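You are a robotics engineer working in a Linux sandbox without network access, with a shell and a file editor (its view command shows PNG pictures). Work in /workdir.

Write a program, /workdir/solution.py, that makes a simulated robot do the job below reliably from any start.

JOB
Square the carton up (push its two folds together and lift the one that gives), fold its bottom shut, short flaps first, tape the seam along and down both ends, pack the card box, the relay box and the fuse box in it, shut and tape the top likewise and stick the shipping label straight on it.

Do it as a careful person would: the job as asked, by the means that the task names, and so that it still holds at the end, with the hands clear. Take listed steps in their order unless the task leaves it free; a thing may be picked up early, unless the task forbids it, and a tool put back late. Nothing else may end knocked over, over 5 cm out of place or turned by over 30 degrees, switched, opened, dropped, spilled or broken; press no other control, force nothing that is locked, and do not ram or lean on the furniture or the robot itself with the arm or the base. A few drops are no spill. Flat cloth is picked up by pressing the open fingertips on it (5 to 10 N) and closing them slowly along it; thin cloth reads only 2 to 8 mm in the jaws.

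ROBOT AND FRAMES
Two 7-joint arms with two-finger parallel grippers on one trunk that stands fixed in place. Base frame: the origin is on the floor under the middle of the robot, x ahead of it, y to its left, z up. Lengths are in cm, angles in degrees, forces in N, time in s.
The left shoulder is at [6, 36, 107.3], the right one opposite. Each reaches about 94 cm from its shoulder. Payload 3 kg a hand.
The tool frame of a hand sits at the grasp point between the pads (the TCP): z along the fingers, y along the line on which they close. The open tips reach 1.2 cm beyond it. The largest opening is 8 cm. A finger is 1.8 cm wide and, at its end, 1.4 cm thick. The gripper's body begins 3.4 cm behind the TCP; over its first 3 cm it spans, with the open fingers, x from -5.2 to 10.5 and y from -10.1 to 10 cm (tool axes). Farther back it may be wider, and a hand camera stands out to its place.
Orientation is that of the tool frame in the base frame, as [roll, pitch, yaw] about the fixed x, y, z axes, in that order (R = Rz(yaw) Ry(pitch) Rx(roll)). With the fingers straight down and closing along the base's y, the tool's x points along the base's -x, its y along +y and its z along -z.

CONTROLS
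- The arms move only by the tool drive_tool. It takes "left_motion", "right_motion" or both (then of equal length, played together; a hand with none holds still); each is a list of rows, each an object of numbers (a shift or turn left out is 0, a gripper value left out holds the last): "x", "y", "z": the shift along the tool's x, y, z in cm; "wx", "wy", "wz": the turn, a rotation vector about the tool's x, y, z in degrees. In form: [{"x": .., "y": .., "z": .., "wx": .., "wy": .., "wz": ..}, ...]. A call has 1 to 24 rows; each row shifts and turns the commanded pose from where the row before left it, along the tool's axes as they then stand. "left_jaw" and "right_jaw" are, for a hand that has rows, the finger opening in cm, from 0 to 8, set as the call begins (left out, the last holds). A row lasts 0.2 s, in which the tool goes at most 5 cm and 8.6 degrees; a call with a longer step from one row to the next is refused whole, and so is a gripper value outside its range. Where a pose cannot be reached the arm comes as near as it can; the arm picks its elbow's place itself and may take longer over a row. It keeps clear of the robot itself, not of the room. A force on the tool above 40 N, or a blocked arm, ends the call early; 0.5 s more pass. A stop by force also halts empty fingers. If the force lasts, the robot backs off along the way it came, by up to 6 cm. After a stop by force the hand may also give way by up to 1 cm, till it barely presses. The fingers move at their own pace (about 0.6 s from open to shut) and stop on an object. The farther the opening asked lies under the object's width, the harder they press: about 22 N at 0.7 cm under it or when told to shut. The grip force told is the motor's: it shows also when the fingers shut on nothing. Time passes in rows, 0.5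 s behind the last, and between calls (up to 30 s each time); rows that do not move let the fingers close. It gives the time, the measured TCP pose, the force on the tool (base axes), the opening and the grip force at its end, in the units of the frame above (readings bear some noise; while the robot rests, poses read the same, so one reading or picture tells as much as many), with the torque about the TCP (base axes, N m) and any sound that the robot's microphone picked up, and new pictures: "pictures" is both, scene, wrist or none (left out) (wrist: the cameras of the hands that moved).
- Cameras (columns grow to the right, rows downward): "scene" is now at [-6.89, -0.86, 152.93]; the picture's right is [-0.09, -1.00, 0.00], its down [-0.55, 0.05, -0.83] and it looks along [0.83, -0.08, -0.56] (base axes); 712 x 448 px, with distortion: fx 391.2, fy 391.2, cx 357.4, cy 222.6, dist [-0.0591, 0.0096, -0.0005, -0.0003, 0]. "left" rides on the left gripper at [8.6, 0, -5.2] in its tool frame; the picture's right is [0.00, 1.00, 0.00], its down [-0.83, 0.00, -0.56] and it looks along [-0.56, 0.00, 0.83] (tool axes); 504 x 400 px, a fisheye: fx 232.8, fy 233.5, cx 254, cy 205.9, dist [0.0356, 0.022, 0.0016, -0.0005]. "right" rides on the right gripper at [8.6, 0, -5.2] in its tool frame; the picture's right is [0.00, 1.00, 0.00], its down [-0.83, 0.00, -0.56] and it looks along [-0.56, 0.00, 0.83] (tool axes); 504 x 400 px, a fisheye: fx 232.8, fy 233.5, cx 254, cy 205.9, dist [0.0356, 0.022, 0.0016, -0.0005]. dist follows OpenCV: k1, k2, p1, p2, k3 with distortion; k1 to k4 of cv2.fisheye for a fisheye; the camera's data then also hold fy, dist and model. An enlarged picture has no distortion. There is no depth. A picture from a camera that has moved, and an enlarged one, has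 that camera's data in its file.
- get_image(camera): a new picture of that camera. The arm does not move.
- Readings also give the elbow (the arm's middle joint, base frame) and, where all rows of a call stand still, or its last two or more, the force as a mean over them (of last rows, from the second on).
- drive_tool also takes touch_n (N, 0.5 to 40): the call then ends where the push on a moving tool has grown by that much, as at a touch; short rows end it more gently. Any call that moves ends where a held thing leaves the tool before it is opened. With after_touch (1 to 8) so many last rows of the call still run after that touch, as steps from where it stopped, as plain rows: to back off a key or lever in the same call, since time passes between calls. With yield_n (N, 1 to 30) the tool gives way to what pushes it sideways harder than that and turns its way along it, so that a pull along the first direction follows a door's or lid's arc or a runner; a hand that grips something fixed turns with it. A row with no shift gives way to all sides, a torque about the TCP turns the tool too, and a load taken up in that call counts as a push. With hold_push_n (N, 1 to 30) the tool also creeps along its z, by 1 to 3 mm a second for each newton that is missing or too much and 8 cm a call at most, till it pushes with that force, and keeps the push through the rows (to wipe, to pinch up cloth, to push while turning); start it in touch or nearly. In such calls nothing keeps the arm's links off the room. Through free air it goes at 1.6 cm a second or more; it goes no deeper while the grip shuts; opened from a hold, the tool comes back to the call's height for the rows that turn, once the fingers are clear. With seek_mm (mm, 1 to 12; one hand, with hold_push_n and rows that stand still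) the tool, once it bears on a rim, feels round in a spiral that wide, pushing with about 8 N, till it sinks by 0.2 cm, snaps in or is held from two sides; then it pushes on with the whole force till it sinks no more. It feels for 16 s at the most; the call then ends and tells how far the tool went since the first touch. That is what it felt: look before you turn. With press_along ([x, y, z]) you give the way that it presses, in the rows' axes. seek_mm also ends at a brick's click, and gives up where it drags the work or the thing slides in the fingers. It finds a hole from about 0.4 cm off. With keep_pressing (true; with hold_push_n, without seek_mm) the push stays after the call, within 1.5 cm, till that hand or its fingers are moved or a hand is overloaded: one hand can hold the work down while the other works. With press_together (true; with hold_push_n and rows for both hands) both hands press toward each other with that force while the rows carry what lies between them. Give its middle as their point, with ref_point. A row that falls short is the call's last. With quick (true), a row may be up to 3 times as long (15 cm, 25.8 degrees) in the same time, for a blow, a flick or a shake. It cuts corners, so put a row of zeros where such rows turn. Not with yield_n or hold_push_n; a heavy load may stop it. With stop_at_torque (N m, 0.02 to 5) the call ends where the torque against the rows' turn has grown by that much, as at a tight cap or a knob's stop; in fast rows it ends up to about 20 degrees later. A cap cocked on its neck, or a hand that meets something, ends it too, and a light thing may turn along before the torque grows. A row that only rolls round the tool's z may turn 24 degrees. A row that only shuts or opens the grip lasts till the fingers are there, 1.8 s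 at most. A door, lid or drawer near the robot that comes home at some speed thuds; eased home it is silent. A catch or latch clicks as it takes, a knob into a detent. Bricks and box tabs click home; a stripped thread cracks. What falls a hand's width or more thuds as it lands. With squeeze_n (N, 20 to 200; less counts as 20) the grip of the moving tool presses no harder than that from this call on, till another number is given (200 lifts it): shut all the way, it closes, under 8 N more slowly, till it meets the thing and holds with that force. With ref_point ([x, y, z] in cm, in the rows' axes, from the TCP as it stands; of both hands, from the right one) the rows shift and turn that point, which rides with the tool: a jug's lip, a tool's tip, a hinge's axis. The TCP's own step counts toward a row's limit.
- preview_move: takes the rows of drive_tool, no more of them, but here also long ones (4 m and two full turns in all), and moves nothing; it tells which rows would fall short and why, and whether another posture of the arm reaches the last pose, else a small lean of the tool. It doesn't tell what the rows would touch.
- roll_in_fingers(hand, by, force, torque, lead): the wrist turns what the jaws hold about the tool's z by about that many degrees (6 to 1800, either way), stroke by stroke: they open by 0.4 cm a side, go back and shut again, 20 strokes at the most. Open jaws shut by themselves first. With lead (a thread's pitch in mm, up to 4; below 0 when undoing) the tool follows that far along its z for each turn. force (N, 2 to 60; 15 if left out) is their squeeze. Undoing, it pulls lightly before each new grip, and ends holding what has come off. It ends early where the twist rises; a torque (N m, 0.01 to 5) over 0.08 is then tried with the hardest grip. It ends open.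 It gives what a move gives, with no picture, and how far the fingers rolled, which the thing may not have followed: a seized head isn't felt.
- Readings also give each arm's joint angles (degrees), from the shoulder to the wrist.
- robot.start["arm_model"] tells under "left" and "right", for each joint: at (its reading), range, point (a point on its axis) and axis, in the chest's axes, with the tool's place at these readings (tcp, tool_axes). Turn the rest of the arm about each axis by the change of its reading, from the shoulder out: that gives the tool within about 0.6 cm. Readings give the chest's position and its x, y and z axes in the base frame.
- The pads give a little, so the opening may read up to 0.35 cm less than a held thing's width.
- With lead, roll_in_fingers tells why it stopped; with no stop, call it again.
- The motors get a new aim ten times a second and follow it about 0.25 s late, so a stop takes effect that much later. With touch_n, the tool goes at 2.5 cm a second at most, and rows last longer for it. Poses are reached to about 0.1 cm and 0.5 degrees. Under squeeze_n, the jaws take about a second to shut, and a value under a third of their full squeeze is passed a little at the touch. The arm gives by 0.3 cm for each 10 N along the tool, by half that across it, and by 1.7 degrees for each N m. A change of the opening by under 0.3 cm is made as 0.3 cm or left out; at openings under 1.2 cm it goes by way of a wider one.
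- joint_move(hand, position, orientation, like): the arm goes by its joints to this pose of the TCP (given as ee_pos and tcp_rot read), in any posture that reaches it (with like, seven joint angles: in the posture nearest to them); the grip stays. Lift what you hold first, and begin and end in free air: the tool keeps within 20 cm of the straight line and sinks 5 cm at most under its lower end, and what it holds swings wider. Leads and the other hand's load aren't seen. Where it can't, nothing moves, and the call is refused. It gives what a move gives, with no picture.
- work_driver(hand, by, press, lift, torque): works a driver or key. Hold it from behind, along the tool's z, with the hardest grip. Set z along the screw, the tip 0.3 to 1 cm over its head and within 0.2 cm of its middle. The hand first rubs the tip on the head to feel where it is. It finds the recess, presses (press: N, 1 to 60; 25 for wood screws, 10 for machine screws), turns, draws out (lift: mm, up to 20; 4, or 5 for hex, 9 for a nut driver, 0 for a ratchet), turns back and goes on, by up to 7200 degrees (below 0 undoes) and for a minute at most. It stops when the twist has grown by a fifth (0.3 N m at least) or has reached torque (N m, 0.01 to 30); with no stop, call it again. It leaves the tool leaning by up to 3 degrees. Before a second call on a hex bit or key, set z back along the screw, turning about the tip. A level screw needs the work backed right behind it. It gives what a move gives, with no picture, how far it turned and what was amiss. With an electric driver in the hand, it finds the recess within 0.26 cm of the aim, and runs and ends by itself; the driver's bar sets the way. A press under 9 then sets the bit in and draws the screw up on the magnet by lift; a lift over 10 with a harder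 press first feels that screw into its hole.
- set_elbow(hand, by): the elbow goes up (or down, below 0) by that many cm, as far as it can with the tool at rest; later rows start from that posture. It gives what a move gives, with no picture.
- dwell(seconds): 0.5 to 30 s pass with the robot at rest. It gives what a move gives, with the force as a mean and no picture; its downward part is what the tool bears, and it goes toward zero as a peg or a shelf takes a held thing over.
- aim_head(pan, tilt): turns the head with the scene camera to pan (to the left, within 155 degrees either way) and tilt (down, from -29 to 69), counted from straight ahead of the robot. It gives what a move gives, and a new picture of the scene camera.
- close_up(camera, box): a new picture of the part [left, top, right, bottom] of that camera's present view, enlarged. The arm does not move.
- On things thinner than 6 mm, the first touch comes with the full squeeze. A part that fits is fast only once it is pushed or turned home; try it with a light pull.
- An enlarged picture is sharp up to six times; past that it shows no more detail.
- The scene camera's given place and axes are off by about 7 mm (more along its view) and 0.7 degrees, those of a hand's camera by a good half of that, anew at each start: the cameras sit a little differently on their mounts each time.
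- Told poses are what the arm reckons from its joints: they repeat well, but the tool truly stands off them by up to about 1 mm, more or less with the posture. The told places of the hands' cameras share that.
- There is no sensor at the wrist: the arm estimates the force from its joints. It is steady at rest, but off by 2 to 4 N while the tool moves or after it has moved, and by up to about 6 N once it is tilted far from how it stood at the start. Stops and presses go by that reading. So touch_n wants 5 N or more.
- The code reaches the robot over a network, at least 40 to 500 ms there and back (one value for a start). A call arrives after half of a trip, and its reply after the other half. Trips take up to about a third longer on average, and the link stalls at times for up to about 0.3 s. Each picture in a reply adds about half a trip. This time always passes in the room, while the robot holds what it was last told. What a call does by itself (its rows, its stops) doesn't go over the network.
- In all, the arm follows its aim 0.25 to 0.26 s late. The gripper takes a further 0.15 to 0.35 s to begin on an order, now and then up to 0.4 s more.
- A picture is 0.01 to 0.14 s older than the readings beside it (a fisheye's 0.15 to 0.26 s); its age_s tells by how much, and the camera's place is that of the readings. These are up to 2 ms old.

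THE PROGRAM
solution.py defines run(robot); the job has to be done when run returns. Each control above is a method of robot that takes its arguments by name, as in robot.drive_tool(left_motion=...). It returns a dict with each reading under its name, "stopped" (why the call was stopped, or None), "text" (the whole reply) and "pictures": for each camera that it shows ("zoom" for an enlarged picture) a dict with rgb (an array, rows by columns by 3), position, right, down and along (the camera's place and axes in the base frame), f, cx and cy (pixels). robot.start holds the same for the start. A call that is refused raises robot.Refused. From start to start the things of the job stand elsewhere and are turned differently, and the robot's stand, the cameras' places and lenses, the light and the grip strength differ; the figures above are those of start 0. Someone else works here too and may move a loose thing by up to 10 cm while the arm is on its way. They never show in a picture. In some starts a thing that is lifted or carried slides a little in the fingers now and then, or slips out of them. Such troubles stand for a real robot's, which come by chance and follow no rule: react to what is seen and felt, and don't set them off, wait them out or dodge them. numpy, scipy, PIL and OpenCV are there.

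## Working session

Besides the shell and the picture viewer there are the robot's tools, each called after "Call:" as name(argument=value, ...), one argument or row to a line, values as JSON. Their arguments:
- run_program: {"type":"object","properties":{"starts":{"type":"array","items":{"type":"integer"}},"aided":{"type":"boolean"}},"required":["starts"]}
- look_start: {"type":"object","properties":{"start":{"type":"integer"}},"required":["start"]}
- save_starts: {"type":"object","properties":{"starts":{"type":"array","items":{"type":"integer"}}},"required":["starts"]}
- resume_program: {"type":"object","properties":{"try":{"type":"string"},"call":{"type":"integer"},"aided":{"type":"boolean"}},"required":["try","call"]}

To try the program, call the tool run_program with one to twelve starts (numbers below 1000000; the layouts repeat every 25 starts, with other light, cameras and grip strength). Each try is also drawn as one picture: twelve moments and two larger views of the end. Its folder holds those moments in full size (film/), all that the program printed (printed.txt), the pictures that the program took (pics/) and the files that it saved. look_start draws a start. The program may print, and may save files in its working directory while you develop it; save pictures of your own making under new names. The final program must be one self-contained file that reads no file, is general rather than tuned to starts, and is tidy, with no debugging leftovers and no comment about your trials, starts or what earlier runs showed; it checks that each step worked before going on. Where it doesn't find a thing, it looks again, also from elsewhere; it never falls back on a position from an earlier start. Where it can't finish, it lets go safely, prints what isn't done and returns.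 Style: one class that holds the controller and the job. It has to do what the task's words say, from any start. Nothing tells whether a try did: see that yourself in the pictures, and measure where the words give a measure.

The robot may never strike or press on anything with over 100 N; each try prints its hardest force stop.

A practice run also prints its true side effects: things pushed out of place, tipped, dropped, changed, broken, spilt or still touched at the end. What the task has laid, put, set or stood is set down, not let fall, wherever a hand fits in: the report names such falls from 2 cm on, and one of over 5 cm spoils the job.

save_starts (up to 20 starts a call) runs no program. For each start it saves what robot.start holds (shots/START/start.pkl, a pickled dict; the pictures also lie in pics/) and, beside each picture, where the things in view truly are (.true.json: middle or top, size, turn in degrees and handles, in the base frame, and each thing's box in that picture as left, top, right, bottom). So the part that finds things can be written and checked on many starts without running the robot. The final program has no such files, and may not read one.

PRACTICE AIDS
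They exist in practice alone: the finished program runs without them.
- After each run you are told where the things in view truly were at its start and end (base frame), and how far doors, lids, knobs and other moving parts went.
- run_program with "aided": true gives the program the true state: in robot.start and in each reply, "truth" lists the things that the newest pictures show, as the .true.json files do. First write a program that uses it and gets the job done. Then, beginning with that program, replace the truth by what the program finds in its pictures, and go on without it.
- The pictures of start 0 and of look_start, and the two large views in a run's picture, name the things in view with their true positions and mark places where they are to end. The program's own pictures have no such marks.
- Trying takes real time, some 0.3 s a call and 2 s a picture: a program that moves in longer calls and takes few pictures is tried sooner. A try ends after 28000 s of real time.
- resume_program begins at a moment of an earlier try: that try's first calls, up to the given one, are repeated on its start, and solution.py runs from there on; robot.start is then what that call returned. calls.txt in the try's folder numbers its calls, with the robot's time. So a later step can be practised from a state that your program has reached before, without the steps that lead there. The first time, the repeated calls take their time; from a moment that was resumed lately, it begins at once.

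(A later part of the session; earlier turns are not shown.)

```bash
cd /workdir && cat dev/seq.py; cat dev/t21.py; ls runs/123_start108/pics | tail -12; ls runs/123_start111/pics | tail -12; sed -n 100,200p runs/123_start111/calls.txt | awk '{printf "%s %s %s | ", $1,$2,$4}'
```

```text
# seq.py RUN_start from to [kinds] [width]: sheet of the program's pictures
from PIL import Image, ImageDraw; import glob,sys
d=glob.glob(f'/workdir/runs/{sys.argv[1]}*')[0]; a,b=int(sys.argv[2]),int(sys.argv[3]); kinds=sys.argv[4].split(',') if len(sys.argv)>4 else ['zoom','right']; w=int(sys.argv[5]) if len(sys.argv)>5 else 300
fs=[f for f in sorted(glob.glob(d+'/pics/*.png')) if a<=int(f.split('/')[-1][:3])<=b and any(k in f.split('/')[-1] for k in kinds)]
cols=1500//w; h=w*4//5; W=Image.new('RGB',(cols*w,h*((len(fs)+cols-1)//cols)))
for k,f in enumerate(fs):
    i=Image.open(f); i.thumbnail((w,h),Image.LANCZOS); ImageDraw.Draw(i).text((4,4),f.split('/')[-1][:-4],fill='yellow'); W.paste(i,(k%cols*w,k//cols*h))
W.save('/workdir/pics/s.png'); print(len(fs))
import glob
exec(''.join(open(f).read() for f in sorted(glob.glob('/workdir/src/*.py'))))
np.set_printoptions(precision=1, suppress=True)
o=Packer.__new__(Packer); o.rim=BOTTOM_RIM; o.angles=vec(90,45,90,45,90); o.rolled=dict.fromkeys(ZONES,0)
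o.things={'carton':vec(67,-14,-4)}
place=vec(87.6,-25.9,76.7); axes=Rotation.from_euler('xyz',(177,-3,-81),degrees=True).as_matrix()
gun=np.vstack(gun_parts(place,axes)); others=np.vstack([o.bulk('gun'),[cuboid((80,-30,TABLE-2),(40,70,2))]])
print('roller',place+axes@ROLLER)
rows=[]
for option in gun_grasp_options(axes,'roller'):
    way=[backed(gun_grasp(place,axes,*option),by) for by in (0,3,6,10)]
    if way[0][1][2,2]<-0.55 and max(stretch(RIGHT,p) for p in way)<1.04:
        hand=np.vstack([hand_parts(p,8) for p in way])
        rows.append((option[1:],round(max(stretch(RIGHT,p) for p in way),3),round(wrist_angle(RIGHT,way[0])),round(gap(hand,others),1),round(gap(hand,gun),1),round(gap(forearm_parts(RIGHT,way[0]),others),1)))
for r in sorted(rows,key=lambda r:-min(r[3:]))[:25]: print(r)
483_right.json
483_right.png
487_zoom.json
487_zoom.png
488_zoom.json
488_zoom.png
492_right.json
492_right.png
495_right.json
495_right.png
498_right.json
498_right.png
405_right.json
405_right.png
409_zoom.json
409_zoom.png
410_zoom.json
410_zoom.png
413_right.json
413_right.png
416_right.json
416_right.png
419_right.json
419_right.png
100 145.2 drive_tool | 101 148.0 drive_tool | 102 153.3 drive_tool | 103 155.9 drive_tool | 104 157.7 drive_tool | 105 160.1 drive_tool | 106 165.5 drive_tool | 107 170.4 drive_tool | 108 172.0 drive_tool | 109 173.6 drive_tool | 110 175.8 joint_move | 111 176.7 drive_tool | 112 179.0 joint_move | 113 179.2 close_up | 114 181.7 joint_move | 115 182.8 drive_tool | 116 185.1 joint_move | 117 186.3 drive_tool | 118 187.3 dwell | 119 187.4 get_image | 120 188.5 dwell | 121 188.5 get_image | 122 193.1 drive_tool | 123 196.0 drive_tool | 124 198.0 drive_tool | 125 198.7 drive_tool | 126 199.5 drive_tool | 127 200.2 drive_tool | 128 202.0 drive_tool | 129 202.8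 drive_tool | 130 207.9 drive_tool | 131 209.3 drive_tool | 132 211.1 drive_tool | 133 212.8 drive_tool | 134 215.3 drive_tool | 135 216.1 drive_tool | 136 219.0 joint_move | 137 219.9 drive_tool | 138 222.8 joint_move | 139 222.9 close_up | 140 225.7 joint_move | 141 227.0 drive_tool | 142 229.6 joint_move | 143 231.6 drive_tool | 144 232.6 dwell | 145 232.7 get_image | 146 233.8 dwell | 147 233.8 get_image | 148 239.4 drive_tool | 149 240.6 drive_tool | 150 245.3 drive_tool | 151 246.1 drive_tool | 152 249.2 joint_move | 153 250.0 drive_tool | 154 252.6 joint_move | 155 252.6 close_up | 156 252.8 close_up | 157 255.8 joint_move | 158 258.0 drive_tool | 159 259.1 dwell | 160 259.1 get_image | 161 260.8 drive_tool | 162 262.8 drive_tool | 163 266.9 drive_tool | 164 268.9 drive_tool | 165 269.8 drive_tool | 166 270.8 drive_tool | 167 273.3 joint_move | 168 273.3 close_up | 169 276.2 joint_move | 170 277.5 drive_tool | 171 279.9 joint_move | 172 281.1 drive_tool | 173 282.2 dwell | 174 282.3 get_image | 175 283.4 dwell | 176 283.4 get_image | 177 287.8 drive_tool | 178 288.5 drive_tool | 179 291.3 drive_tool | 180 292.5 drive_tool | 181 295.2 joint_move | 182 296.4 drive_tool | 183 298.8 joint_move | 184 298.9 close_up | 185 299.1 close_up | 186 299.2 close_up | 187 299.4 close_up | 188 299.5 close_up | 189 302.4 joint_move | 190 304.1 drive_tool | 191 305.2 dwell | 192 305.2 get_image | 193 307.0 drive_tool | 194 309.9 drive_tool | 195 312.1 drive_tool | 196 314.5 joint_move | 197 315.9 drive_tool | 198 317.0 dwell | 199 317.1 get_image | 200 319.7 drive_tool | 
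```

```bash
cd /workdir && cat src/a_head.py src/b_geo.py
```

```text
"""Erects, packs, tapes and labels a carton with two arms.

Lengths are in cm, angles in degrees and forces in N, all in the robot's base frame.
Every thing is modelled as a set of cuboids. The same models serve to find the things
by their outlines in the pictures and to keep the hands clear of them.
"""
import itertools
import math

import cv2
import numpy as np
from scipy.optimize import least_squares
from scipy.spatial.transform import Rotation

LEFT, RIGHT = 'left', 'right'
HANDS = (LEFT, RIGHT)
SIDE = {LEFT: 1, RIGHT: -1}
TABLE = 74.0
INWARD = {LEFT: np.array([0, -1, 0]), RIGHT: np.array([0, 1, 0])}
UP = np.array([0.0, 0.0, 1.0])
DOWN = np.diag([-1.0, 1.0, -1.0])       # tool axes: fingers down, camera toward the robot
TIP = 1.2                               # from the tool's centre to the fingertips

# The carton: half its inner length, width and wall height, its board and its flaps.
HALF_L, HALF_W, HALF_H, BOARD, FLAP = 12.0, 8.5, 5.05, 0.35, 8.6
BOTTOM_RIM, TOP_RIM = TABLE + 18.7, TABLE + 10.3    # its upper hinges when it is upside down, and upright
BOXES = {'card box': (15.0, 5.4, 3.6), 'relay box': (10.5, 4.8, 2.8), 'fuse box': (8.5, 4.2, 3.2)}
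COLOURS = {'carton': 'brown', 'card box': 'black', 'relay box': 'white', 'fuse box': 'yellow'}
LEG = 5.3                               # how far the tape runs down an end wall
LABEL, FEEDER = (11.4, 7.6), (11.8, 12.0, 7.5)

# The tape gun, in its own axes: from the handle to the roller, toward the roll, and up.
GUN_Z = TABLE + 2.9
ROLL, ROLLER, HANDLE = np.array([3.68, 1.05, 0]), np.array([14.15, -5.05, 0]), np.array([-4.0, -1.7, 0.2])
GUN_OPENINGS = {'handle': 5, 'roll': 8, 'roller': 8}    # the parts that it can be taken by
HOLD = Rotation.from_euler('y', -19.7, degrees=True).as_matrix() @ DOWN     # the axes of the hand that holds it

# Where the hands wait and look from (x, y, z, yaw), and where each thing is looked for (x, y, yaws).
PARK = {LEFT: (42, 52, 110, 0), RIGHT: (42, -60, 110, 0)}
LOOKOUTS = {RIGHT: ((66, -40, 106, 0), (70, -36, 102, 90), (76, -30, 106, 170)),
            LEFT: ((66, 0, 106, 0), (66, -4, 100, -90), (70, -4, 106, -170))}
GUN_LOOKOUTS = (((60, -52, 106, 0), (72, -54, 106, 90), (77, -48, 106, 170)),
                ((72, -30, 106, 30), (78, -24, 106, 130), (74, -4, 106, 120), (70, 0, 106, 0)))
ZONES = {'carton': ((56, 88), (-45, -2), range(-40, 41, 5)), 'label': ((70, 102), (-16, 26), range(-60, 61, 10)),
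         'gun': ((64, 100), (-88, -42), range(-50, 61, 10)), 'fuse box': ((55, 100), (-22, 42), range(0, 180, 10)),
         'relay box': ((55, 100), (-22, 42), range(0, 180, 10)), 'card box': ((55, 100), (-22, 42), range(0, 360, 10))}


# ---------------------------------------------------------------- geometry

def vec(*values):
    return np.array(values, float)


def unit(v):
    return v / np.linalg.norm(v, axis=-1, keepdims=True)


def sin(angle):
    return math.sin(math.radians(angle))


def cos(angle):
    return math.cos(math.radians(angle))


def rx(a):
    return np.array([[1, 0, 0], [0, cos(a), -sin(a)], [0, sin(a), cos(a)]])


def ry(a):
    return np.array([[cos(a), 0, sin(a)], [0, 1, 0], [-sin(a), 0, cos(a)]])


def rz(a):
    return np.array([[cos(a), -sin(a), 0], [sin(a), cos(a), 0], [0, 0, 1]])


def wrap(angle, period=360):
    return (angle + period / 2) % period - period / 2


def turn_between(a, b):
    """Rotation vector, in degrees and in a's axes, that turns axes a into axes b."""
    return Rotation.from_matrix(a.T @ b).as_rotvec(degrees=True)


def turned(axes, turn):
    return axes @ Rotation.from_rotvec(turn, degrees=True).as_matrix()


def cuboid(centre, half, axes=np.eye(3)):
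    """A cuboid as the 3 x 4 map of the cube from -1 to 1."""
    return np.column_stack([axes * half, centre])


def disc(centre, radius, half_height, slabs=8):
    half = (radius * cos(90 / slabs), radius * sin(90 / slabs), half_height)
    return [cuboid(centre, half, rz(180 * i / slabs)) for i in range(slabs)]


def placed(parts, position, axes):
    parts = axes @ np.array(parts)
    parts[:, :, 3] += position
    return parts


def grown(parts, margin):
    return parts * (1 + margin * vec(1, 1, 1, 0) / np.linalg.norm(parts, axis=1, keepdims=True))


def on_table(parts, pose, z=TABLE):
    return placed(parts, vec(pose[0], pose[1], z), rz(pose[2]))


def within(frame, pose):
    """A hand's pose in the base frame, given one in a frame (x, y, yaw) that lies on the floor."""
    return vec(frame[0], frame[1], 0) + rz(frame[2]) @ pose[0], rz(frame[2]) @ pose[1]


def moved(frame, x=0.0, y=0.0, yaw=0.0):
    return vec(*within(frame, (vec(x, y, 0), DOWN))[0][:2], frame[2] + yaw)


def raised(pose, by):
    return pose[0] + by * UP, pose[1]


def backed(pose, by):
    return pose[0] - by * pose[1][:, 2], pose[1]


def between(a, b, share):
    return a[0] + share * (b[0] - a[0]), turned(a[1], share * turn_between(a[1], b[1]))


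def gap(parts, others):
    """The least distance between two sets of cuboids, or a little less; below 0 where they overlap."""
    a, b = (np.swapaxes(p, 2, 3) for p in np.broadcast_arrays(parts[:, None], others[None]))
    edges = np.concatenate([a[:, :, :3], b[:, :, :3]], 2)
    crossed = np.cross(a[:, :, :3, None], b[:, :, None, :3]).reshape(*a.shape[:2], 9, 3)
    ways = np.swapaxes(unit(np.concatenate([edges, crossed], 2) + 1e-9), 2, 3)
    return (abs((a - b)[:, :, 3:] @ ways) - abs(edges @ ways).sum(2, keepdims=True)).max(3).min()


def pierced(parts, eye, points):
    """Whether the line of sight to each point passes through one of the cuboids."""
    hit = np.zeros(len(points), bool)
    for part in parts:
        inverse = np.linalg.inv(part[:, :3])
        start, way = inverse @ (eye - part[:, 3]), (points - eye) @ inverse.T + 1e-12
        a, b = (-1 - start) / way, (1 - start) / way
        hit |= np.maximum(np.minimum(a, b).max(1), 0) < np.maximum(a, b).min(1)
    return hit


def edge_points(parts, spacing):
    """Points along all edges: their cuboid's number, their place on the cube and their edge's axis."""
    number, place, axis = [], [], []
    for i, part in enumerate(parts):
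        for k in range(3):
            count = int(2 * np.linalg.norm(part[:, k]) / spacing + 0.5)
            along = (2 * np.arange(count) + 1) / max(count, 1) - 1
            for a, b in itertools.product((-1, 1), repeat=2):
                place.append(np.roll(np.column_stack([along, along * 0 + a, along * 0 + b]), k, 1))
                number += [i] * count
                axis += [k] * count
    place = np.vstack(place)
    return np.array(number), np.column_stack([place, np.ones(len(place))]), np.array(axis)


def points_of(parts, number, place):
    return np.einsum('nij,nj->ni', parts[number], place)


def skeleton(parts):
    return points_of(parts, *edge_points(parts, 0.7)[:2])


# ---------------------------------------------------------------- models

def carton_parts(corner=90.0, upper=(0, 0, 0, 0), lower=(0, 0, 0, 0)):
    """Walls and flaps round the middle of a carton whose length lies along x.

    corner is the angle between its walls. The flaps are listed right, far, left, near;
    their angles count inward from straight.
    """
    along, across = vec(HALF_L, 0, 0), HALF_W * vec(cos(corner), sin(corner), 0)
    parts = []
    for i, (middle, half) in enumerate(((-across, along), (along, across), (across, -along), (-along, -across))):
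        width = np.linalg.norm(half)
        axes = rz(math.degrees(math.atan2(half[1], half[0])))
        middle = middle - axes[:, 1] * BOARD / 2
        hinge = HALF_H - BOARD * (i % 2)
        parts.append(cuboid(middle, (width, BOARD / 2, hinge), axes))
        for way, angle in ((1, upper[i]), (-1, lower[i])):
            flap = axes @ rx(-way * angle)
            centre = middle + way * (hinge * UP + FLAP / 2 * flap[:, 2])
            parts.append(cuboid(centre, (width - BOARD, BOARD / 2, FLAP / 2), flap))
    return np.array(parts)


def lying_carton(pose, corner):
    """The carton on its side. pose is that of the wall it lies on."""
    middle = vec(0, -HALF_W * cos(corner), BOARD + HALF_W * sin(corner))
    return on_table(placed(carton_parts(corner), middle, rz(-90) @ rx(90)), pose)


def standing_carton(pose, rim, corner, flaps):
    """The carton with its upper hinges at the height rim: on its shut bottom, or on its open top flaps."""
    lower = 90 if rim == TOP_RIM else 0
    return on_table(carton_parts(corner, flaps, [lower] * 4), pose, rim - HALF_H)


def sheet_parts(size, pose, z):
    return on_table([cuboid(0 * UP, (size[0] / 2, size[1] / 2, 0.02))], pose, z)


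def feeder_parts(label_pose):
    size = vec(*FEEDER)
    feeder = on_table([cuboid((2.6, 0, size[2] / 2 - 0.1), size / 2)], label_pose)
    return np.vstack([feeder, sheet_parts(LABEL, label_pose, TABLE + size[2])])


def gun_parts(place, axes):
    """The gun's red handle, its orange roll, the red hub on that, and the head with its side plate."""
    parts = ([cuboid((-8.73, -1.69, -0.11), (6.38, 0.94, 1.52))],
             disc(ROLL, 5.4, 2.5), disc(ROLL + 2.4 * UP, 3.7, 0.05),
             [cuboid((10.9, -2.9, 0), (5, 1.8, 2.9), rz(-32)), cuboid((2.2, -0.9, -2.8), (6, 3.3, 0.1))])
    return [placed(part, place, axes) for part in parts]


def hand_parts(pose, opening):
    parts = [cuboid((0, 0, -7.55), (2.2, 10.1, 3.95)), cuboid((-4.1, 0, -6.55), (1.1, 1.6, 1.85)),
             cuboid((9.15, 0, -6.8), (1.65, 1.3, 1.7)), cuboid((0, 0, -17), (4.2, 4.2, 5.7)),
             cuboid((0, 6.5, -14.3), (2, 2.3, 2.7))]
    for side in (1, -1):
        parts += [cuboid((0, side * (opening / 2 + 0.7), 0), (0.9, 0.7, TIP)),
                  cuboid((0, side * (opening / 2 + 1.1), -2.6), (1.0, 1.1, 1.0))]
    return placed(parts, *pose)


# ---------------------------------------------------------------- poses of the hands

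def leaning(hand, tilt):
    """Tool axes with the jaws along x, the camera outward and the fingertips leading inward by tilt."""
    return rx(-SIDE[hand] * tilt) @ rz(-SIDE[hand] * 90) @ DOWN


def tip_at(point, axes, edge=0.0):
    """The pose that puts the fingertips at the point; edge is along their width."""
    return point - axes @ vec(edge, 0, TIP), axes


def at_fold(hand, x, inward, z, tilt=8.0, roll=0.0):
    """The fingertips' leading edge at the flat carton's fold, in the carton's frame. roll lifts the hand's far end."""
    fold = HALF_L if hand == LEFT else -HALF_L - 2 * HALF_W
    return tip_at(vec(x, fold - SIDE[hand] * inward, z + 1.4 * sin(roll)), ry(-roll) @ leaning(hand, tilt), -0.9)


def beside(hand, x, y, z, tilt):
    """The fingertips y out from the seam on the hand's own side, in the carton's frame."""
    return tip_at(vec(x, SIDE[hand] * y, z), leaning(hand, tilt))


def on_flap(hand, rim, angle, tilt, x, radius):
    """The fingertips on the outside of a long flap that is folded in by the angle."""
    out = BOARD / 2 + 0.9 * abs(cos(angle + tilt))
    y = HALF_W + BOARD / 2 - radius * sin(angle) + out * cos(angle)
    return beside(hand, x, y, rim + radius * cos(angle) + out * sin(angle), tilt)


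def sideways(hand, middle, roll, half, droop=0.0):
    """The fingertips against a wall that is half away from middle. At roll 0 the camera is on top."""
    side, droop = SIDE[hand], droop * cos(roll)
    axes = ry(roll) @ rx(side * 90) @ rz(side * 90) @ ry(-droop)
    return tip_at(middle + vec(0, side * (half + 0.9 * abs(sin(droop))), 0), axes)


def box_grasps(size, firm):
    """Grasps of a box in its own frame, from the plainest on. Unless firm, they may be askew or at its very end."""
    length, _, height = size
    options = itertools.product((0, 1, -1, 2, -2, 3, -3), (0, 16, -16, 30, -30, 42), (0, 180), (0, 30, -30))
    for shift, pitch, flip, skew in sorted(options, key=lambda o: abs(o[0]) + abs(o[1]) / 12 + abs(o[3])):
        along = shift * (length / 2 - 1.5) / 3
        if not firm or (abs(along) < 4.5 and not skew):
            yield vec(along, 0, TABLE + height - 0.7), rz(flip + skew) @ DOWN @ ry(pitch)


def on_handle(along=HANDLE[0]):
    """The grasp of the lying gun, in its frame on the floor."""
    return vec(along, HANDLE[1], GUN_Z + HANDLE[2]), ry(-19) @ DOWN


def gun_grasp(place, axes, centre, back, heading, pitch, flip, side, lean=0):
    """A grasp of the gun however it lies, so far back from the centre of a part that runs at that heading.

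    The hand comes from side + lean degrees round the part's length. flip turns the camera toward the roller.
    """
    return backed((place + axes @ centre, axes @ rz(heading) @ rx(side + lean) @ ry(-pitch) @ rz(flip) @ DOWN), back)


def gun_grasp_options(axes, part):
    """The numbers of the grasps of a part of the gun that has these axes, from the handiest on."""
    def cost(option):
        centre, back, *_, flip, _, lean = option
        upright = -gun_grasp(0 * UP, axes, *option)[1][2, 2]
        return abs(centre[0] + 8) + 30 * back + flip / 20 + abs(lean) - 100 * upright

    flat = abs(axes[2, 2]) > 0.4
    holds = {'handle': [(vec(along, HANDLE[1], 0), HANDLE[2], 0) for along in (-4, -6, -8, -11, -14)],
             'roll': [] if flat else [(ROLL, 3.8, 0)],
             'roller': itertools.product([ROLLER], (0.3, 1, 1.7), (-32, 0) if flat else (0,))}[part]
    pitches, sides = (range(-40, 41, 10), (0, 180)) if flat else (range(-60, 91, 10), (90, -90))
    options = itertools.product(holds, pitches, (0, 180), sides, (0, 22, -22, 35, -35))
    return sorted(((*hold, *angles) for hold, *angles in options), key=cost)


def taping(x, z, lean, twist=0.0, slid=0.0):
    """The pose that holds the gun's roller on the seam at x and z, with the handle leaning toward the robot.

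    twist turns the hand alone, which presses the roller toward the robot; slid is how far the gun hangs low.
    """
    gun = ry(-lean) @ rx(90) @ rz(-90)
    return vec(x, 0, z) + gun @ (HANDLE - ROLLER - (slid, 0, 0)), ry(twist) @ gun @ HOLD


def pinching(heading, z, pitch, back=0.0):
    """The left hand's pinch of the label's near left corner, in the label's frame on the floor."""
    corner = vec(0.4 - LABEL[0] / 2, LABEL[1] / 2 - 0.5, z)
    return corner - back * rz(heading)[:, 0], rz(heading) @ ry(90 + pitch) @ rz(-90)


def dab(x, y, z, tilt=0):
    """The right hand's fingertips z over the shut top, in a frame on the floor."""
    return tip_at(vec(x, y, TOP_RIM + 0.2 + z), leaning(RIGHT, tilt), 0.9 * (tilt > 0))


def from_shoulder(hand, place):
    return place - vec(6, 36 * SIDE[hand], 107.3)


def bearing(hand, place):
    x, y, _ = from_shoulder(hand, place)
    return math.degrees(math.atan2(y, x))


def wrist_angle(hand, pose):
    """About what the last joint reads when the fingers point down in this pose."""
    yaw = math.degrees(math.atan2(-pose[1][0, 1], pose[1][1, 1]))
    return wrap(SIDE[hand] * (yaw - bearing(hand, pose[0])) + 45) - 45


def usual_posture(hand, pose):
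    """Joint angles that leave the joints free to go on from the pose, with the fingers down or for the label."""
    if pose[1][2, 2] > -0.6:
        return 10, 50, 15, 90, 120, 20, -55
    return -SIDE[hand] * bearing(hand, pose[0]), 0, 0, 115, 0, 60, wrist_angle(hand, pose)


def stretch(hand, pose):
    """How far the arm's wrist is from its shoulder, as a share of what is comfortable."""
    x, y, z = from_shoulder(hand, pose[0]) @ pose[1]
    return math.hypot(math.hypot(x, y) - 8.8, z - 20.7) / 70.3


def forearm_parts(hand, pose):
    """The room that the wrist and the near end of the forearm may take up."""
    wrist = backed(pose, 20.7)[0]
    way = -unit(from_shoulder(hand, wrist))
    across = unit(np.cross(UP, way))
    return np.array([cuboid(wrist + 15 * way, (13, 8, 5), np.column_stack([way, across, np.cross(way, across)]))])


def drawn_in(hand, pose):
    """The pose, moved toward the shoulder as far as the arm's reach needs."""
    while stretch(hand, pose) > 0.98 and from_shoulder(hand, pose[0])[0] > 20:
        pose = pose[0] - unit(from_shoulder(hand, pose[0]) * (1, 1, 0)), pose[1]
    return pose


def reachable(hand, pose, most=1.0):
    return stretch(hand, pose) < most and -204 < wrist_angle(hand, pose) < 100
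```

View /workdir/runs/123_start108/film.png

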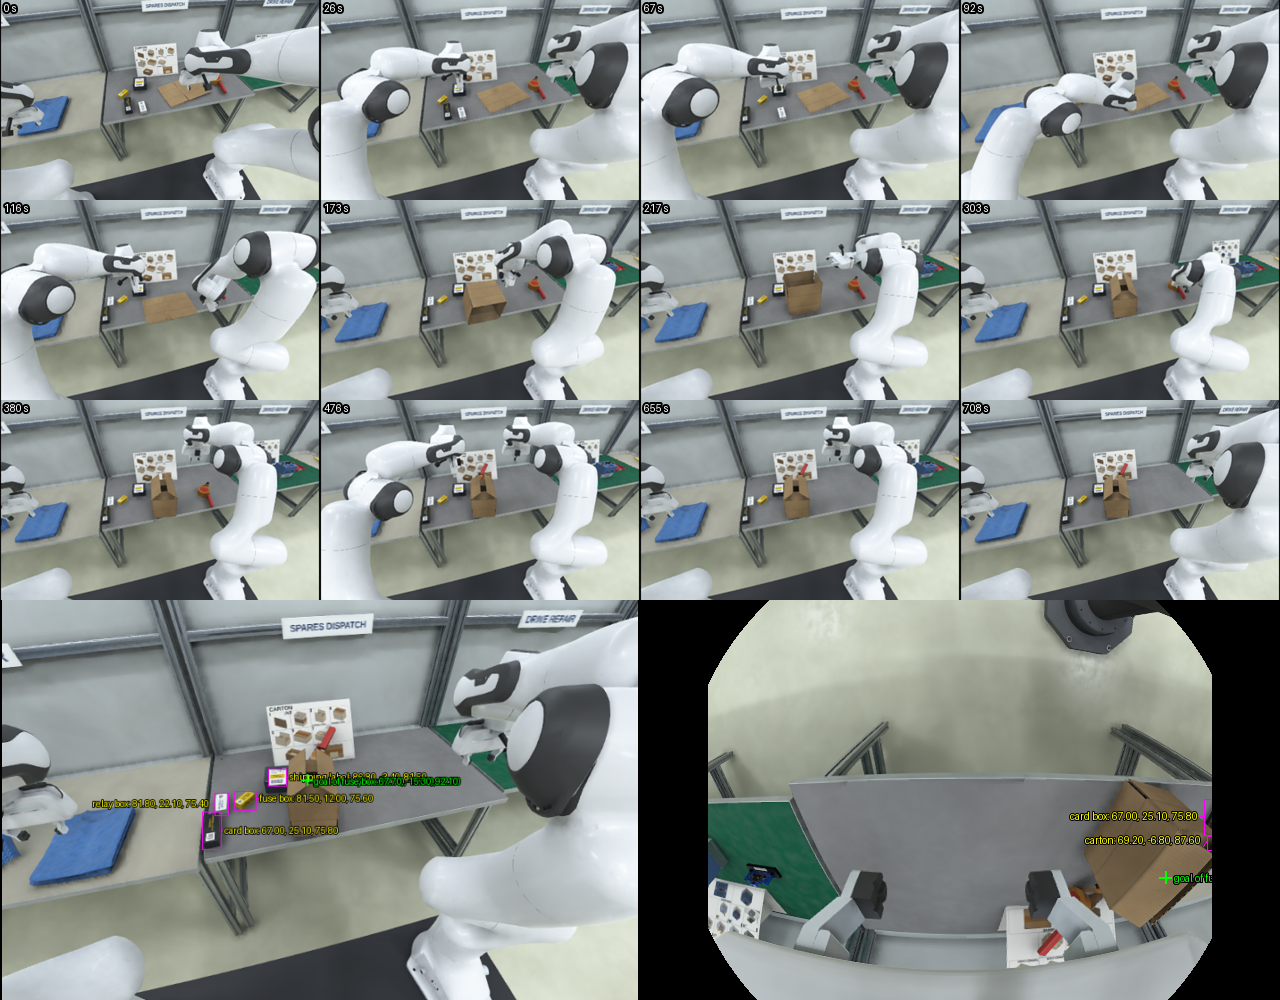

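```bash
cd /workdir && python3 dev/seq.py 123_start108 470 500 zoom,right 375; cp pics/s.png pics/s108.png; python3 dev/seq.py 123_start111 160 240 zoom,right 300; cp pics/s.png pics/s111.png
```

```text
10
14
```

View /workdir/pics/s108.png

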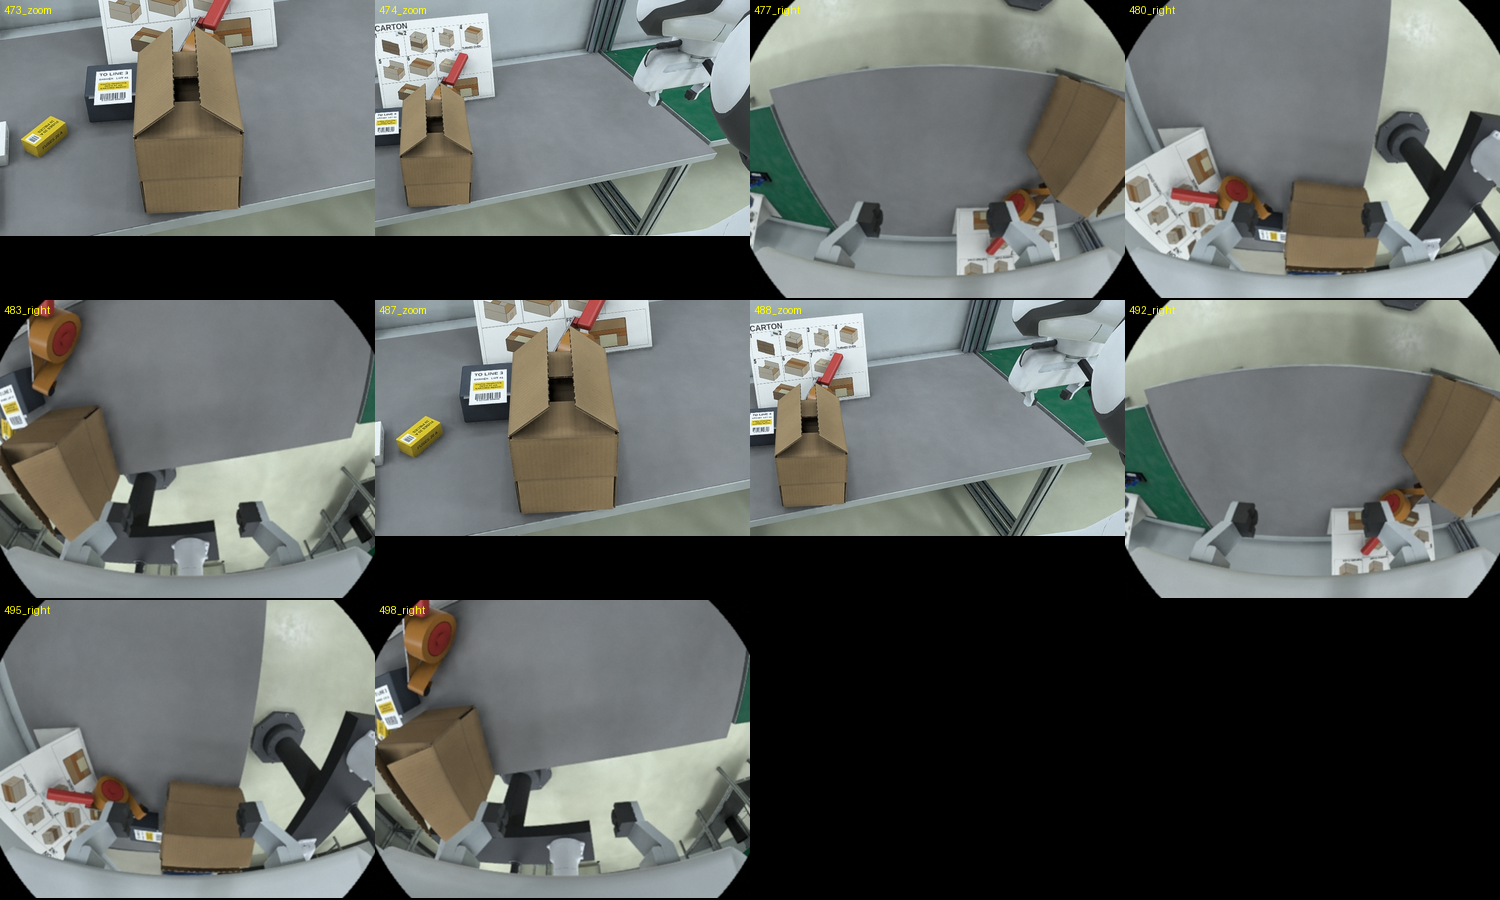

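View /workdir/pics/s111.png

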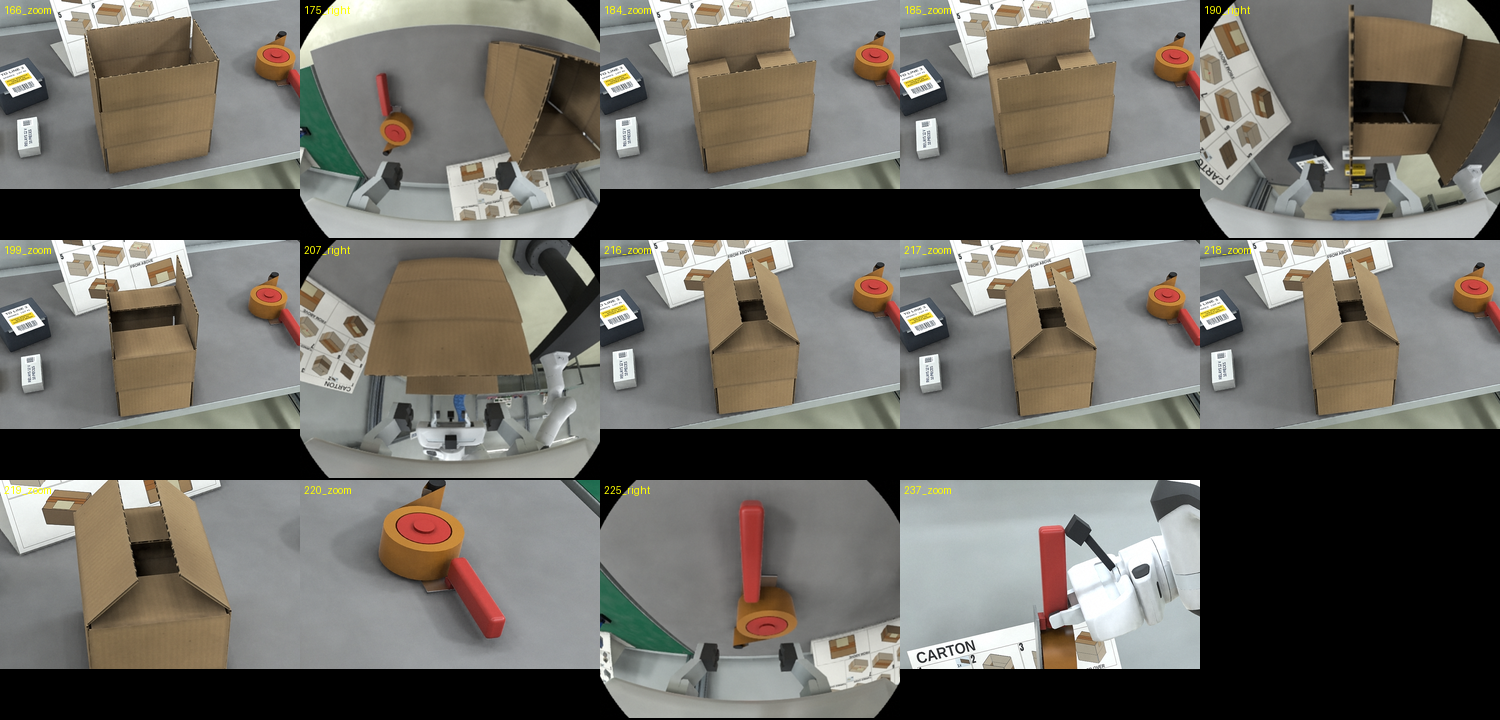

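```bash
cd /workdir && cat src/h_tape.py src/z_run.py
```

```text
    # ------------------------------------------------------------ taping

    def sealed(self):
        """Whether tape shows on both sides of the seam, all along the top and down the near wall."""
        self.find('carton')
        way = [(x, 0.2) for x in np.linspace(11, -11.5, 10)] + [(-HALF_L - BOARD, z) for z in (-1, -2.3, -3.6)]
        points = np.array([[within(self.things['carton'], (vec(x, y, self.rim + z), DOWN))[0] for x, z in way]
                           for y in (-5, -0.8, 0.8, 5)])
        r, _, b = np.moveaxis(colours_at(self.zoom(points.reshape(-1, 3)), self.mounts, points), -1, 0)
        warmth = (r - b) / (r + b + 0.15)
        return (warmth[1:3] > np.median(warmth[::3]) + 0.11).all()

    def tape(self):
        """Fetches the gun, tapes the seam and lays the gun back."""
        if self.sealed():
            return
        if (abs(self.things['carton'] - self.bench) > (1, 2.5, 4.5)).any():
            self.slide_carton(self.bench)
        self.find('gun')
        for _ in range(3):
            handle = within(self.things['gun'], on_handle())
            excess = 70 * (stretch(RIGHT, handle) - 0.99)
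            if excess > 0.7:
                self.slide_gun(self.things['gun'] - excess * unit(from_shoulder(RIGHT, handle[0]) * (1, 1, 0)))
        self.grip_gun(on_handle())
        try:
            self.lay_tape()
        finally:
            if self.holds(RIGHT):
                self.lay_gun_back()
        if not self.sealed():
            raise RuntimeError('the tape does not cover the seam')

    def lay_gun_back(self):
        """Draws the gun off the carton to the side, which parts the tape, and lays it where it was."""
        (place, axes), gun = self.aim[RIGHT], self.things['gun']
        if place[1] > self.bench[1] - 8:
            rise, upright = TABLE + 7.8 + LEG - self.rim, axes[2, 0] > 0.7
            shifts = ((0, 0, 8), (-8, -20, 12)) if upright else ((-2, 0, 0), (-2, -14, rise), (8, -20, rise))
            self.move({RIGHT: [(place + rz(self.things['carton'][2]) @ shift, axes) for shift in shifts]}, step=1.8)
        self.move({RIGHT: [raised(on_handle(), 10), raised(on_handle(), 3)]}, gun, step=3, turn=6)
        self.move({RIGHT: [on_handle()]}, gun, step=0.7, touch=10)
        self.leave_gun()

    def gun_sag(self):
        """How far the gun has slid through the fingers, and how far its roller hangs to the right."""
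        def shapes(trial):
            sagged = gun @ ry(trial[2])
            return [(gun_parts(place + gun @ (trial[0], 0, trial[1]) - sagged @ HANDLE, sagged)[0], 'red')]

        place, axes = self.pose(RIGHT)
        gun = axes @ HOLD.T
        view = self.zoom(skeleton(grown(shapes(np.zeros(3))[0][0], 2)))
        (along, out, tilt), share = refine([view], self.mounts, shapes, np.zeros(3), (1, 0.5, 5), (1.5, 0.6, 0.3),
                                           grown(hand_parts((place, axes), 2.2), 0.3))
        return (max(along + 0.2, 0), out - (ROLLER - HANDLE)[0] * sin(tilt)) if share > 0.5 else (0, 0)

    def lay_tape(self):
        """Rolls the tape up the far wall, along the seam and down the near wall. The left hand holds the carton."""
        def roll(*stations, twist=0, step=0.8):
            self.heard = ''
            self.move({RIGHT: [taping(x, top + z, lean, twist, slid) for x, z, lean in stations]}, lane, step, 4)

        def steer(left):
            nonlocal slid, lane
            slid, right = self.gun_sag()
            lane = moved(carton, 0, left + right)

        def astride(z):
            return tip_at(vec(-7.7, 0, top + z), rz(-35) @ ry(-32) @ DOWN, 0.9)

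        def aside(z):
            return tip_at(vec(min(71 - carton[0], 4), 5.8, top + z), leaning(LEFT, 35), 0.9)

        top, end, slid = self.rim + 0.2, HALF_L + BOARD + 1.2, 0.0
        carton = lane = self.approach('carton', {LEFT: astride(9)}, 8)
        if (abs(carton - self.bench) > (2.5, 4, 8)).any():
            raise RuntimeError('the carton has been moved')
        self.move({LEFT: [astride(-0.4)]}, carton, step=1)
        beside_carton = within(moved(carton, 0, -18), taping(-3, top + 11, 0))
        self.move({RIGHT: [raised(self.aim[RIGHT], 14), beside_carton]}, step=3)
        roll((4, 11, 0), (end + 0.8, 4, 0), step=3)
        steer(0.3)
        roll((end + 0.8, -LEG, -1), step=1.5)
        # The tape is heard to unwind when it takes. If it doesn't, the roller is set on afresh.
        for z, twist in ((-LEG, 4), (-1.5, 6)):
            for left in (0.3, 0.3, 0.9, -0.3, 0.3):
                roll((end, z, -1), twist=twist, step=0.5)
                if 'rip' in self.heard:
                    break
                roll((end + 0.8, z, -1))
                steer(left)
                roll((end + 0.8, z, -1))
                twist = 7
            else:
                raise RuntimeError('the tape does not take')
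        roll((end, -0.7, -1), twist=twist)
        roll((end + 0.3, -0.7, 0))
        steer(0.1)
        roll((end + 0.2, 1, 0), (end - 1, 2.2, 0), (end - 2.7, 2.2, 0))
        sunk = self.press({RIGHT: -UP}, lambda _, depth: taping(end - 2.7, top + 2 - depth, 0, 0, slid), lane, 9, 2.5)
        slid += 1.1 - sunk
        roll((end - 2.1, 0.9, 0), (2.5, 0.9, 0))
        self.angles = vec(90, 90, 90, 90, 90)
        self.move({LEFT: [astride(4), (vec(-7, 12, top + 8), rz(-55) @ ry(-32) @ DOWN), aside(5)]}, carton)
        self.move({LEFT: [aside(-0.5)]}, carton, step=1, jaws=6)
        roll((-4, 0.9, 0), (2 - end, 0.9, 10))
        rearing = [(1.5 - end, 1.6, lean) for lean in range(15, 91, 15)]
        roll(*rearing, (-end - 0.4, 1, 97), (-end - 0.4, -1, 97), step=2)
        inward = self.press({RIGHT: vec(1, 0, 0)}, lambda _, depth: taping(depth - end - 0.4, top - 1, 97, 0, slid),
                            lane, 8, 2.5, slack=4)
        roll((inward - end - 0.4, -LEG, 97), step=0.5)

    # ------------------------------------------------------------ the whole job

    def steps(self):
        return [('find the things', self.survey), ('square the carton up', self.square_up),
                ('stand it upside down', self.stand_up), ('fold the short bottom flaps', self.fold_short_flaps),
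                ('turn the carton lengthwise', self.spin), ('fold the long bottom flaps', self.fold_long_flaps),
                ('tape the bottom', self.tape), ('turn the carton upright', self.turn_over),
                ('open its top', self.spread_flaps), ('pack the boxes', self.pack_boxes),
                ('fold the short top flaps', self.fold_top_short_flaps),
                ('fold the long top flaps', self.fold_top_long_flaps), ('tape the top', self.tape),
                ('lay the label on', self.lay_label), ('press it down', self.press_label),
                ('put the gun in its place', self.slide_gun_home)]

    def retrieve(self, name):
        """Looks for what has left the hands in some unknown way."""
        self.load = name
        if any(map(self.holds, HANDS)):
            self.let_go()
        if name == 'gun':
            self.retrieve_gun()
        elif not self.seek(name):
            if self.rim != TOP_RIM or not self.fell_in(name):
                raise RuntimeError(f'the {name} is lost')
            del self.things[name]
        self.load = None

    def attempt(self, action, *arguments):
        """Returns whether the action went well. If it did not, the hands are taken clear."""
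        try:
            action(*arguments)
            return True
        except Exception as trouble:
            print(f'Trouble: {trouble}')
        try:
            self.let_go()
        except Exception as trouble:
            print(f'The hands are not clear: {trouble}')
        return False

    def perform(self, step):
        """Does a step, and begins it again if it goes wrong. Returns whether it is done."""
        for _ in range(5):
            if self.attempt(step):
                return True
            lost = self.load
            if lost and not any(self.attempt(self.retrieve, lost) for _ in range(10)):
                break
        return False

    def work(self):
        steps = self.steps()
        while steps and self.perform(steps[0][1]):
            del steps[0]
        print('Not done: ' + ', '.join(what for what, _ in steps) if steps else 'The job is done.')


def run(robot):
    Packer(robot).work()
```

```bash
cd /workdir && python3 dev/seq.py 123_start111 236 290 zoom,right 375; sed -n 226,275p runs/123_start111/calls.txt | awk '{printf "%s %s %s | ", $1,$2,$4}'; echo; grep -n "" runs/123_start108/calls.txt | sed -n 215,380p | awk -F: '{print $2}' | awk '{printf "%s %s %s | ", $1,$2,substr($4,1,5)}'
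```

```text
13
226 364.6 dwell | 227 364.7 get_image | 228 366.6 drive_tool | 229 369.7 drive_tool | 230 371.0 drive_tool | 231 371.8 drive_tool | 232 372.5 drive_tool | 233 373.3 drive_tool | 234 376.1 drive_tool | 235 379.0 drive_tool | 236 382.4 joint_move | 237 385.1 joint_move | 238 385.1 close_up | 239 385.3 close_up | 240 385.5 close_up | 241 387.7 joint_move | 242 388.8 dwell | 243 388.8 get_image | 244 392.4 joint_move | 245 393.5 dwell | 246 393.6 get_image | 247 396.0 joint_move | 248 397.1 dwell | 249 397.1 get_image | 250 402.1 drive_tool | 251 403.0 joint_move | 252 407.1 joint_move | 253 407.2 close_up | 254 407.3 close_up | 255 409.6 joint_move | 256 410.6 dwell | 257 410.7 get_image | 258 414.3 joint_move | 259 415.4 dwell | 260 415.4 get_image | 261 417.9 joint_move | 262 418.9 dwell | 263 419.0 get_image | 264 423.8 drive_tool | 265 424.7 joint_move | 266 428.8 joint_move | 267 428.9 close_up | 268 429.0 close_up | 269 430.5 joint_move | 270 431.6 dwell | 271 431.6 get_image | 272 434.5 joint_move | 273 435.6 dwell | 274 435.6 get_image | 275 438.1 joint_move | 
215 336.8 get_i | 216 339.3 joint | 217 340.3 dwell | 218 340.4 get_i | 219 348.1 joint | 220 349.8 drive | 221 354.3 drive | 222 356.3 drive | 223 360.3 drive | 224 361.4 drive | 225 363.4 drive | 226 365.1 drive | 227 366.7 drive | 228 368.3 joint | 229 368.3 close | 230 368.5 close | 231 370.1 joint | 232 371.1 dwell | 233 371.4 get_i | 234 375.0 joint | 235 376.0 dwell | 236 376.1 get_i | 237 378.5 joint | 238 379.6 dwell | 239 379.6 get_i | 240 385.7 joint | 241 385.8 close | 242 385.9 close | 243 389.0 joint | 244 390.2 drive | 245 392.3 joint | 246 393.5 drive | 247 394.6 dwell | 248 394.6 get_i | 249 395.7 dwell | 250 395.7 get_i | 251 401.4 drive | 252 403.6 drive | 253 406.6 drive |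 254 408.1 drive | 255 408.9 drive | 256 409.6 drive | 257 410.4 drive | 258 412.1 drive | 259 415.1 drive | 260 417.8 joint | 261 420.5 joint | 262 420.6 close | 263 420.7 close | 264 422.2 joint | 265 423.7 drive | 266 424.8 dwell | 267 424.8 get_i | 268 426.4 drive | 269 428.6 drive | 270 430.5 drive | 271 433.0 joint | 272 434.0 drive | 273 435.0 dwell | 274 435.1 get_i | 275 437.8 drive | 276 442.3 drive | 277 445.4 drive | 278 445.5 close | 279 448.1 drive | 280 450.7 drive | 281 451.9 drive | 282 454.1 joint | 283 454.8 drive | 284 458.9 joint | 285 458.9 close | 286 459.1 close | 287 460.7 joint | 288 461.8 dwell | 289 461.8 get_i | 290 464.8 joint | 291 465.9 dwell | 292 465.9 get_i | 293 469.1 joint | 294 470.2 dwell | 295 470.2 get_i | 296 475.5 joint | 297 476.5 drive | 298 479.2 joint | 299 480.5 drive | 300 481.6 dwell | 301 481.6 get_i | 302 482.7 dwell | 303 482.8 get_i | 304 484.6 drive | 305 487.6 drive | 306 488.9 drive | 307 489.7 drive | 308 490.4 drive | 309 492.2 drive | 310 495.1 drive | 311 498.0 joint | 312 500.7 joint | 313 500.7 close | 314 500.9 close | 315 501.1 close | 316 503.3 joint | 317 504.3 dwell | 318 504.4 get_i | 319 508.0 joint | 320 509.0 dwell | 321 509.1 get_i | 322 511.5 joint | 323 512.6 dwell | 324 512.6 get_i | 325 517.2 drive | 326 518.2 joint | 327 522.3 joint | 328 522.3 close | 329 522.5 close | 330 524.7 joint | 331 525.7 dwell | 332 525.8 get_i | 333 529.4 joint | 334 530.4 dwell | 335 530.5 get_i | 336 532.9 joint | 337 534.0 dwell | 338 534.0 get_i | 339 538.7 drive | 340 539.6 joint | 341 543.7 joint | 342 543.8 close | 343 543.9 close | 344 545.4 joint | 345 546.4 dwell | 346 546.5 get_i | 347 549.3 joint | 348 550.4 dwell | 349 550.4 get_i | 350 552.9 joint | 351 553.9 dwell | 352 554.0 get_i | 353 558.6 drive |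 354 559.5 joint | 355 563.6 joint | 356 563.7 close | 357 563.8 close | 358 565.4 joint | 359 566.5 dwell | 360 566.5 get_i | 361 569.4 joint | 362 570.4 dwell | 363 570.5 get_i | 364 572.9 joint | 365 574.0 dwell | 366 574.0 get_i | 367 578.8 drive | 368 579.8 joint | 369 583.8 joint | 370 584.0 close | 371 584.2 close | 372 585.7 joint | 373 586.7 dwell | 374 586.8 get_i | 375 589.6 joint | 376 590.6 dwell | 377 590.7 get_i | 378 593.1 joint | 379 594.2 dwell | 380 594.2 get_i | 
```

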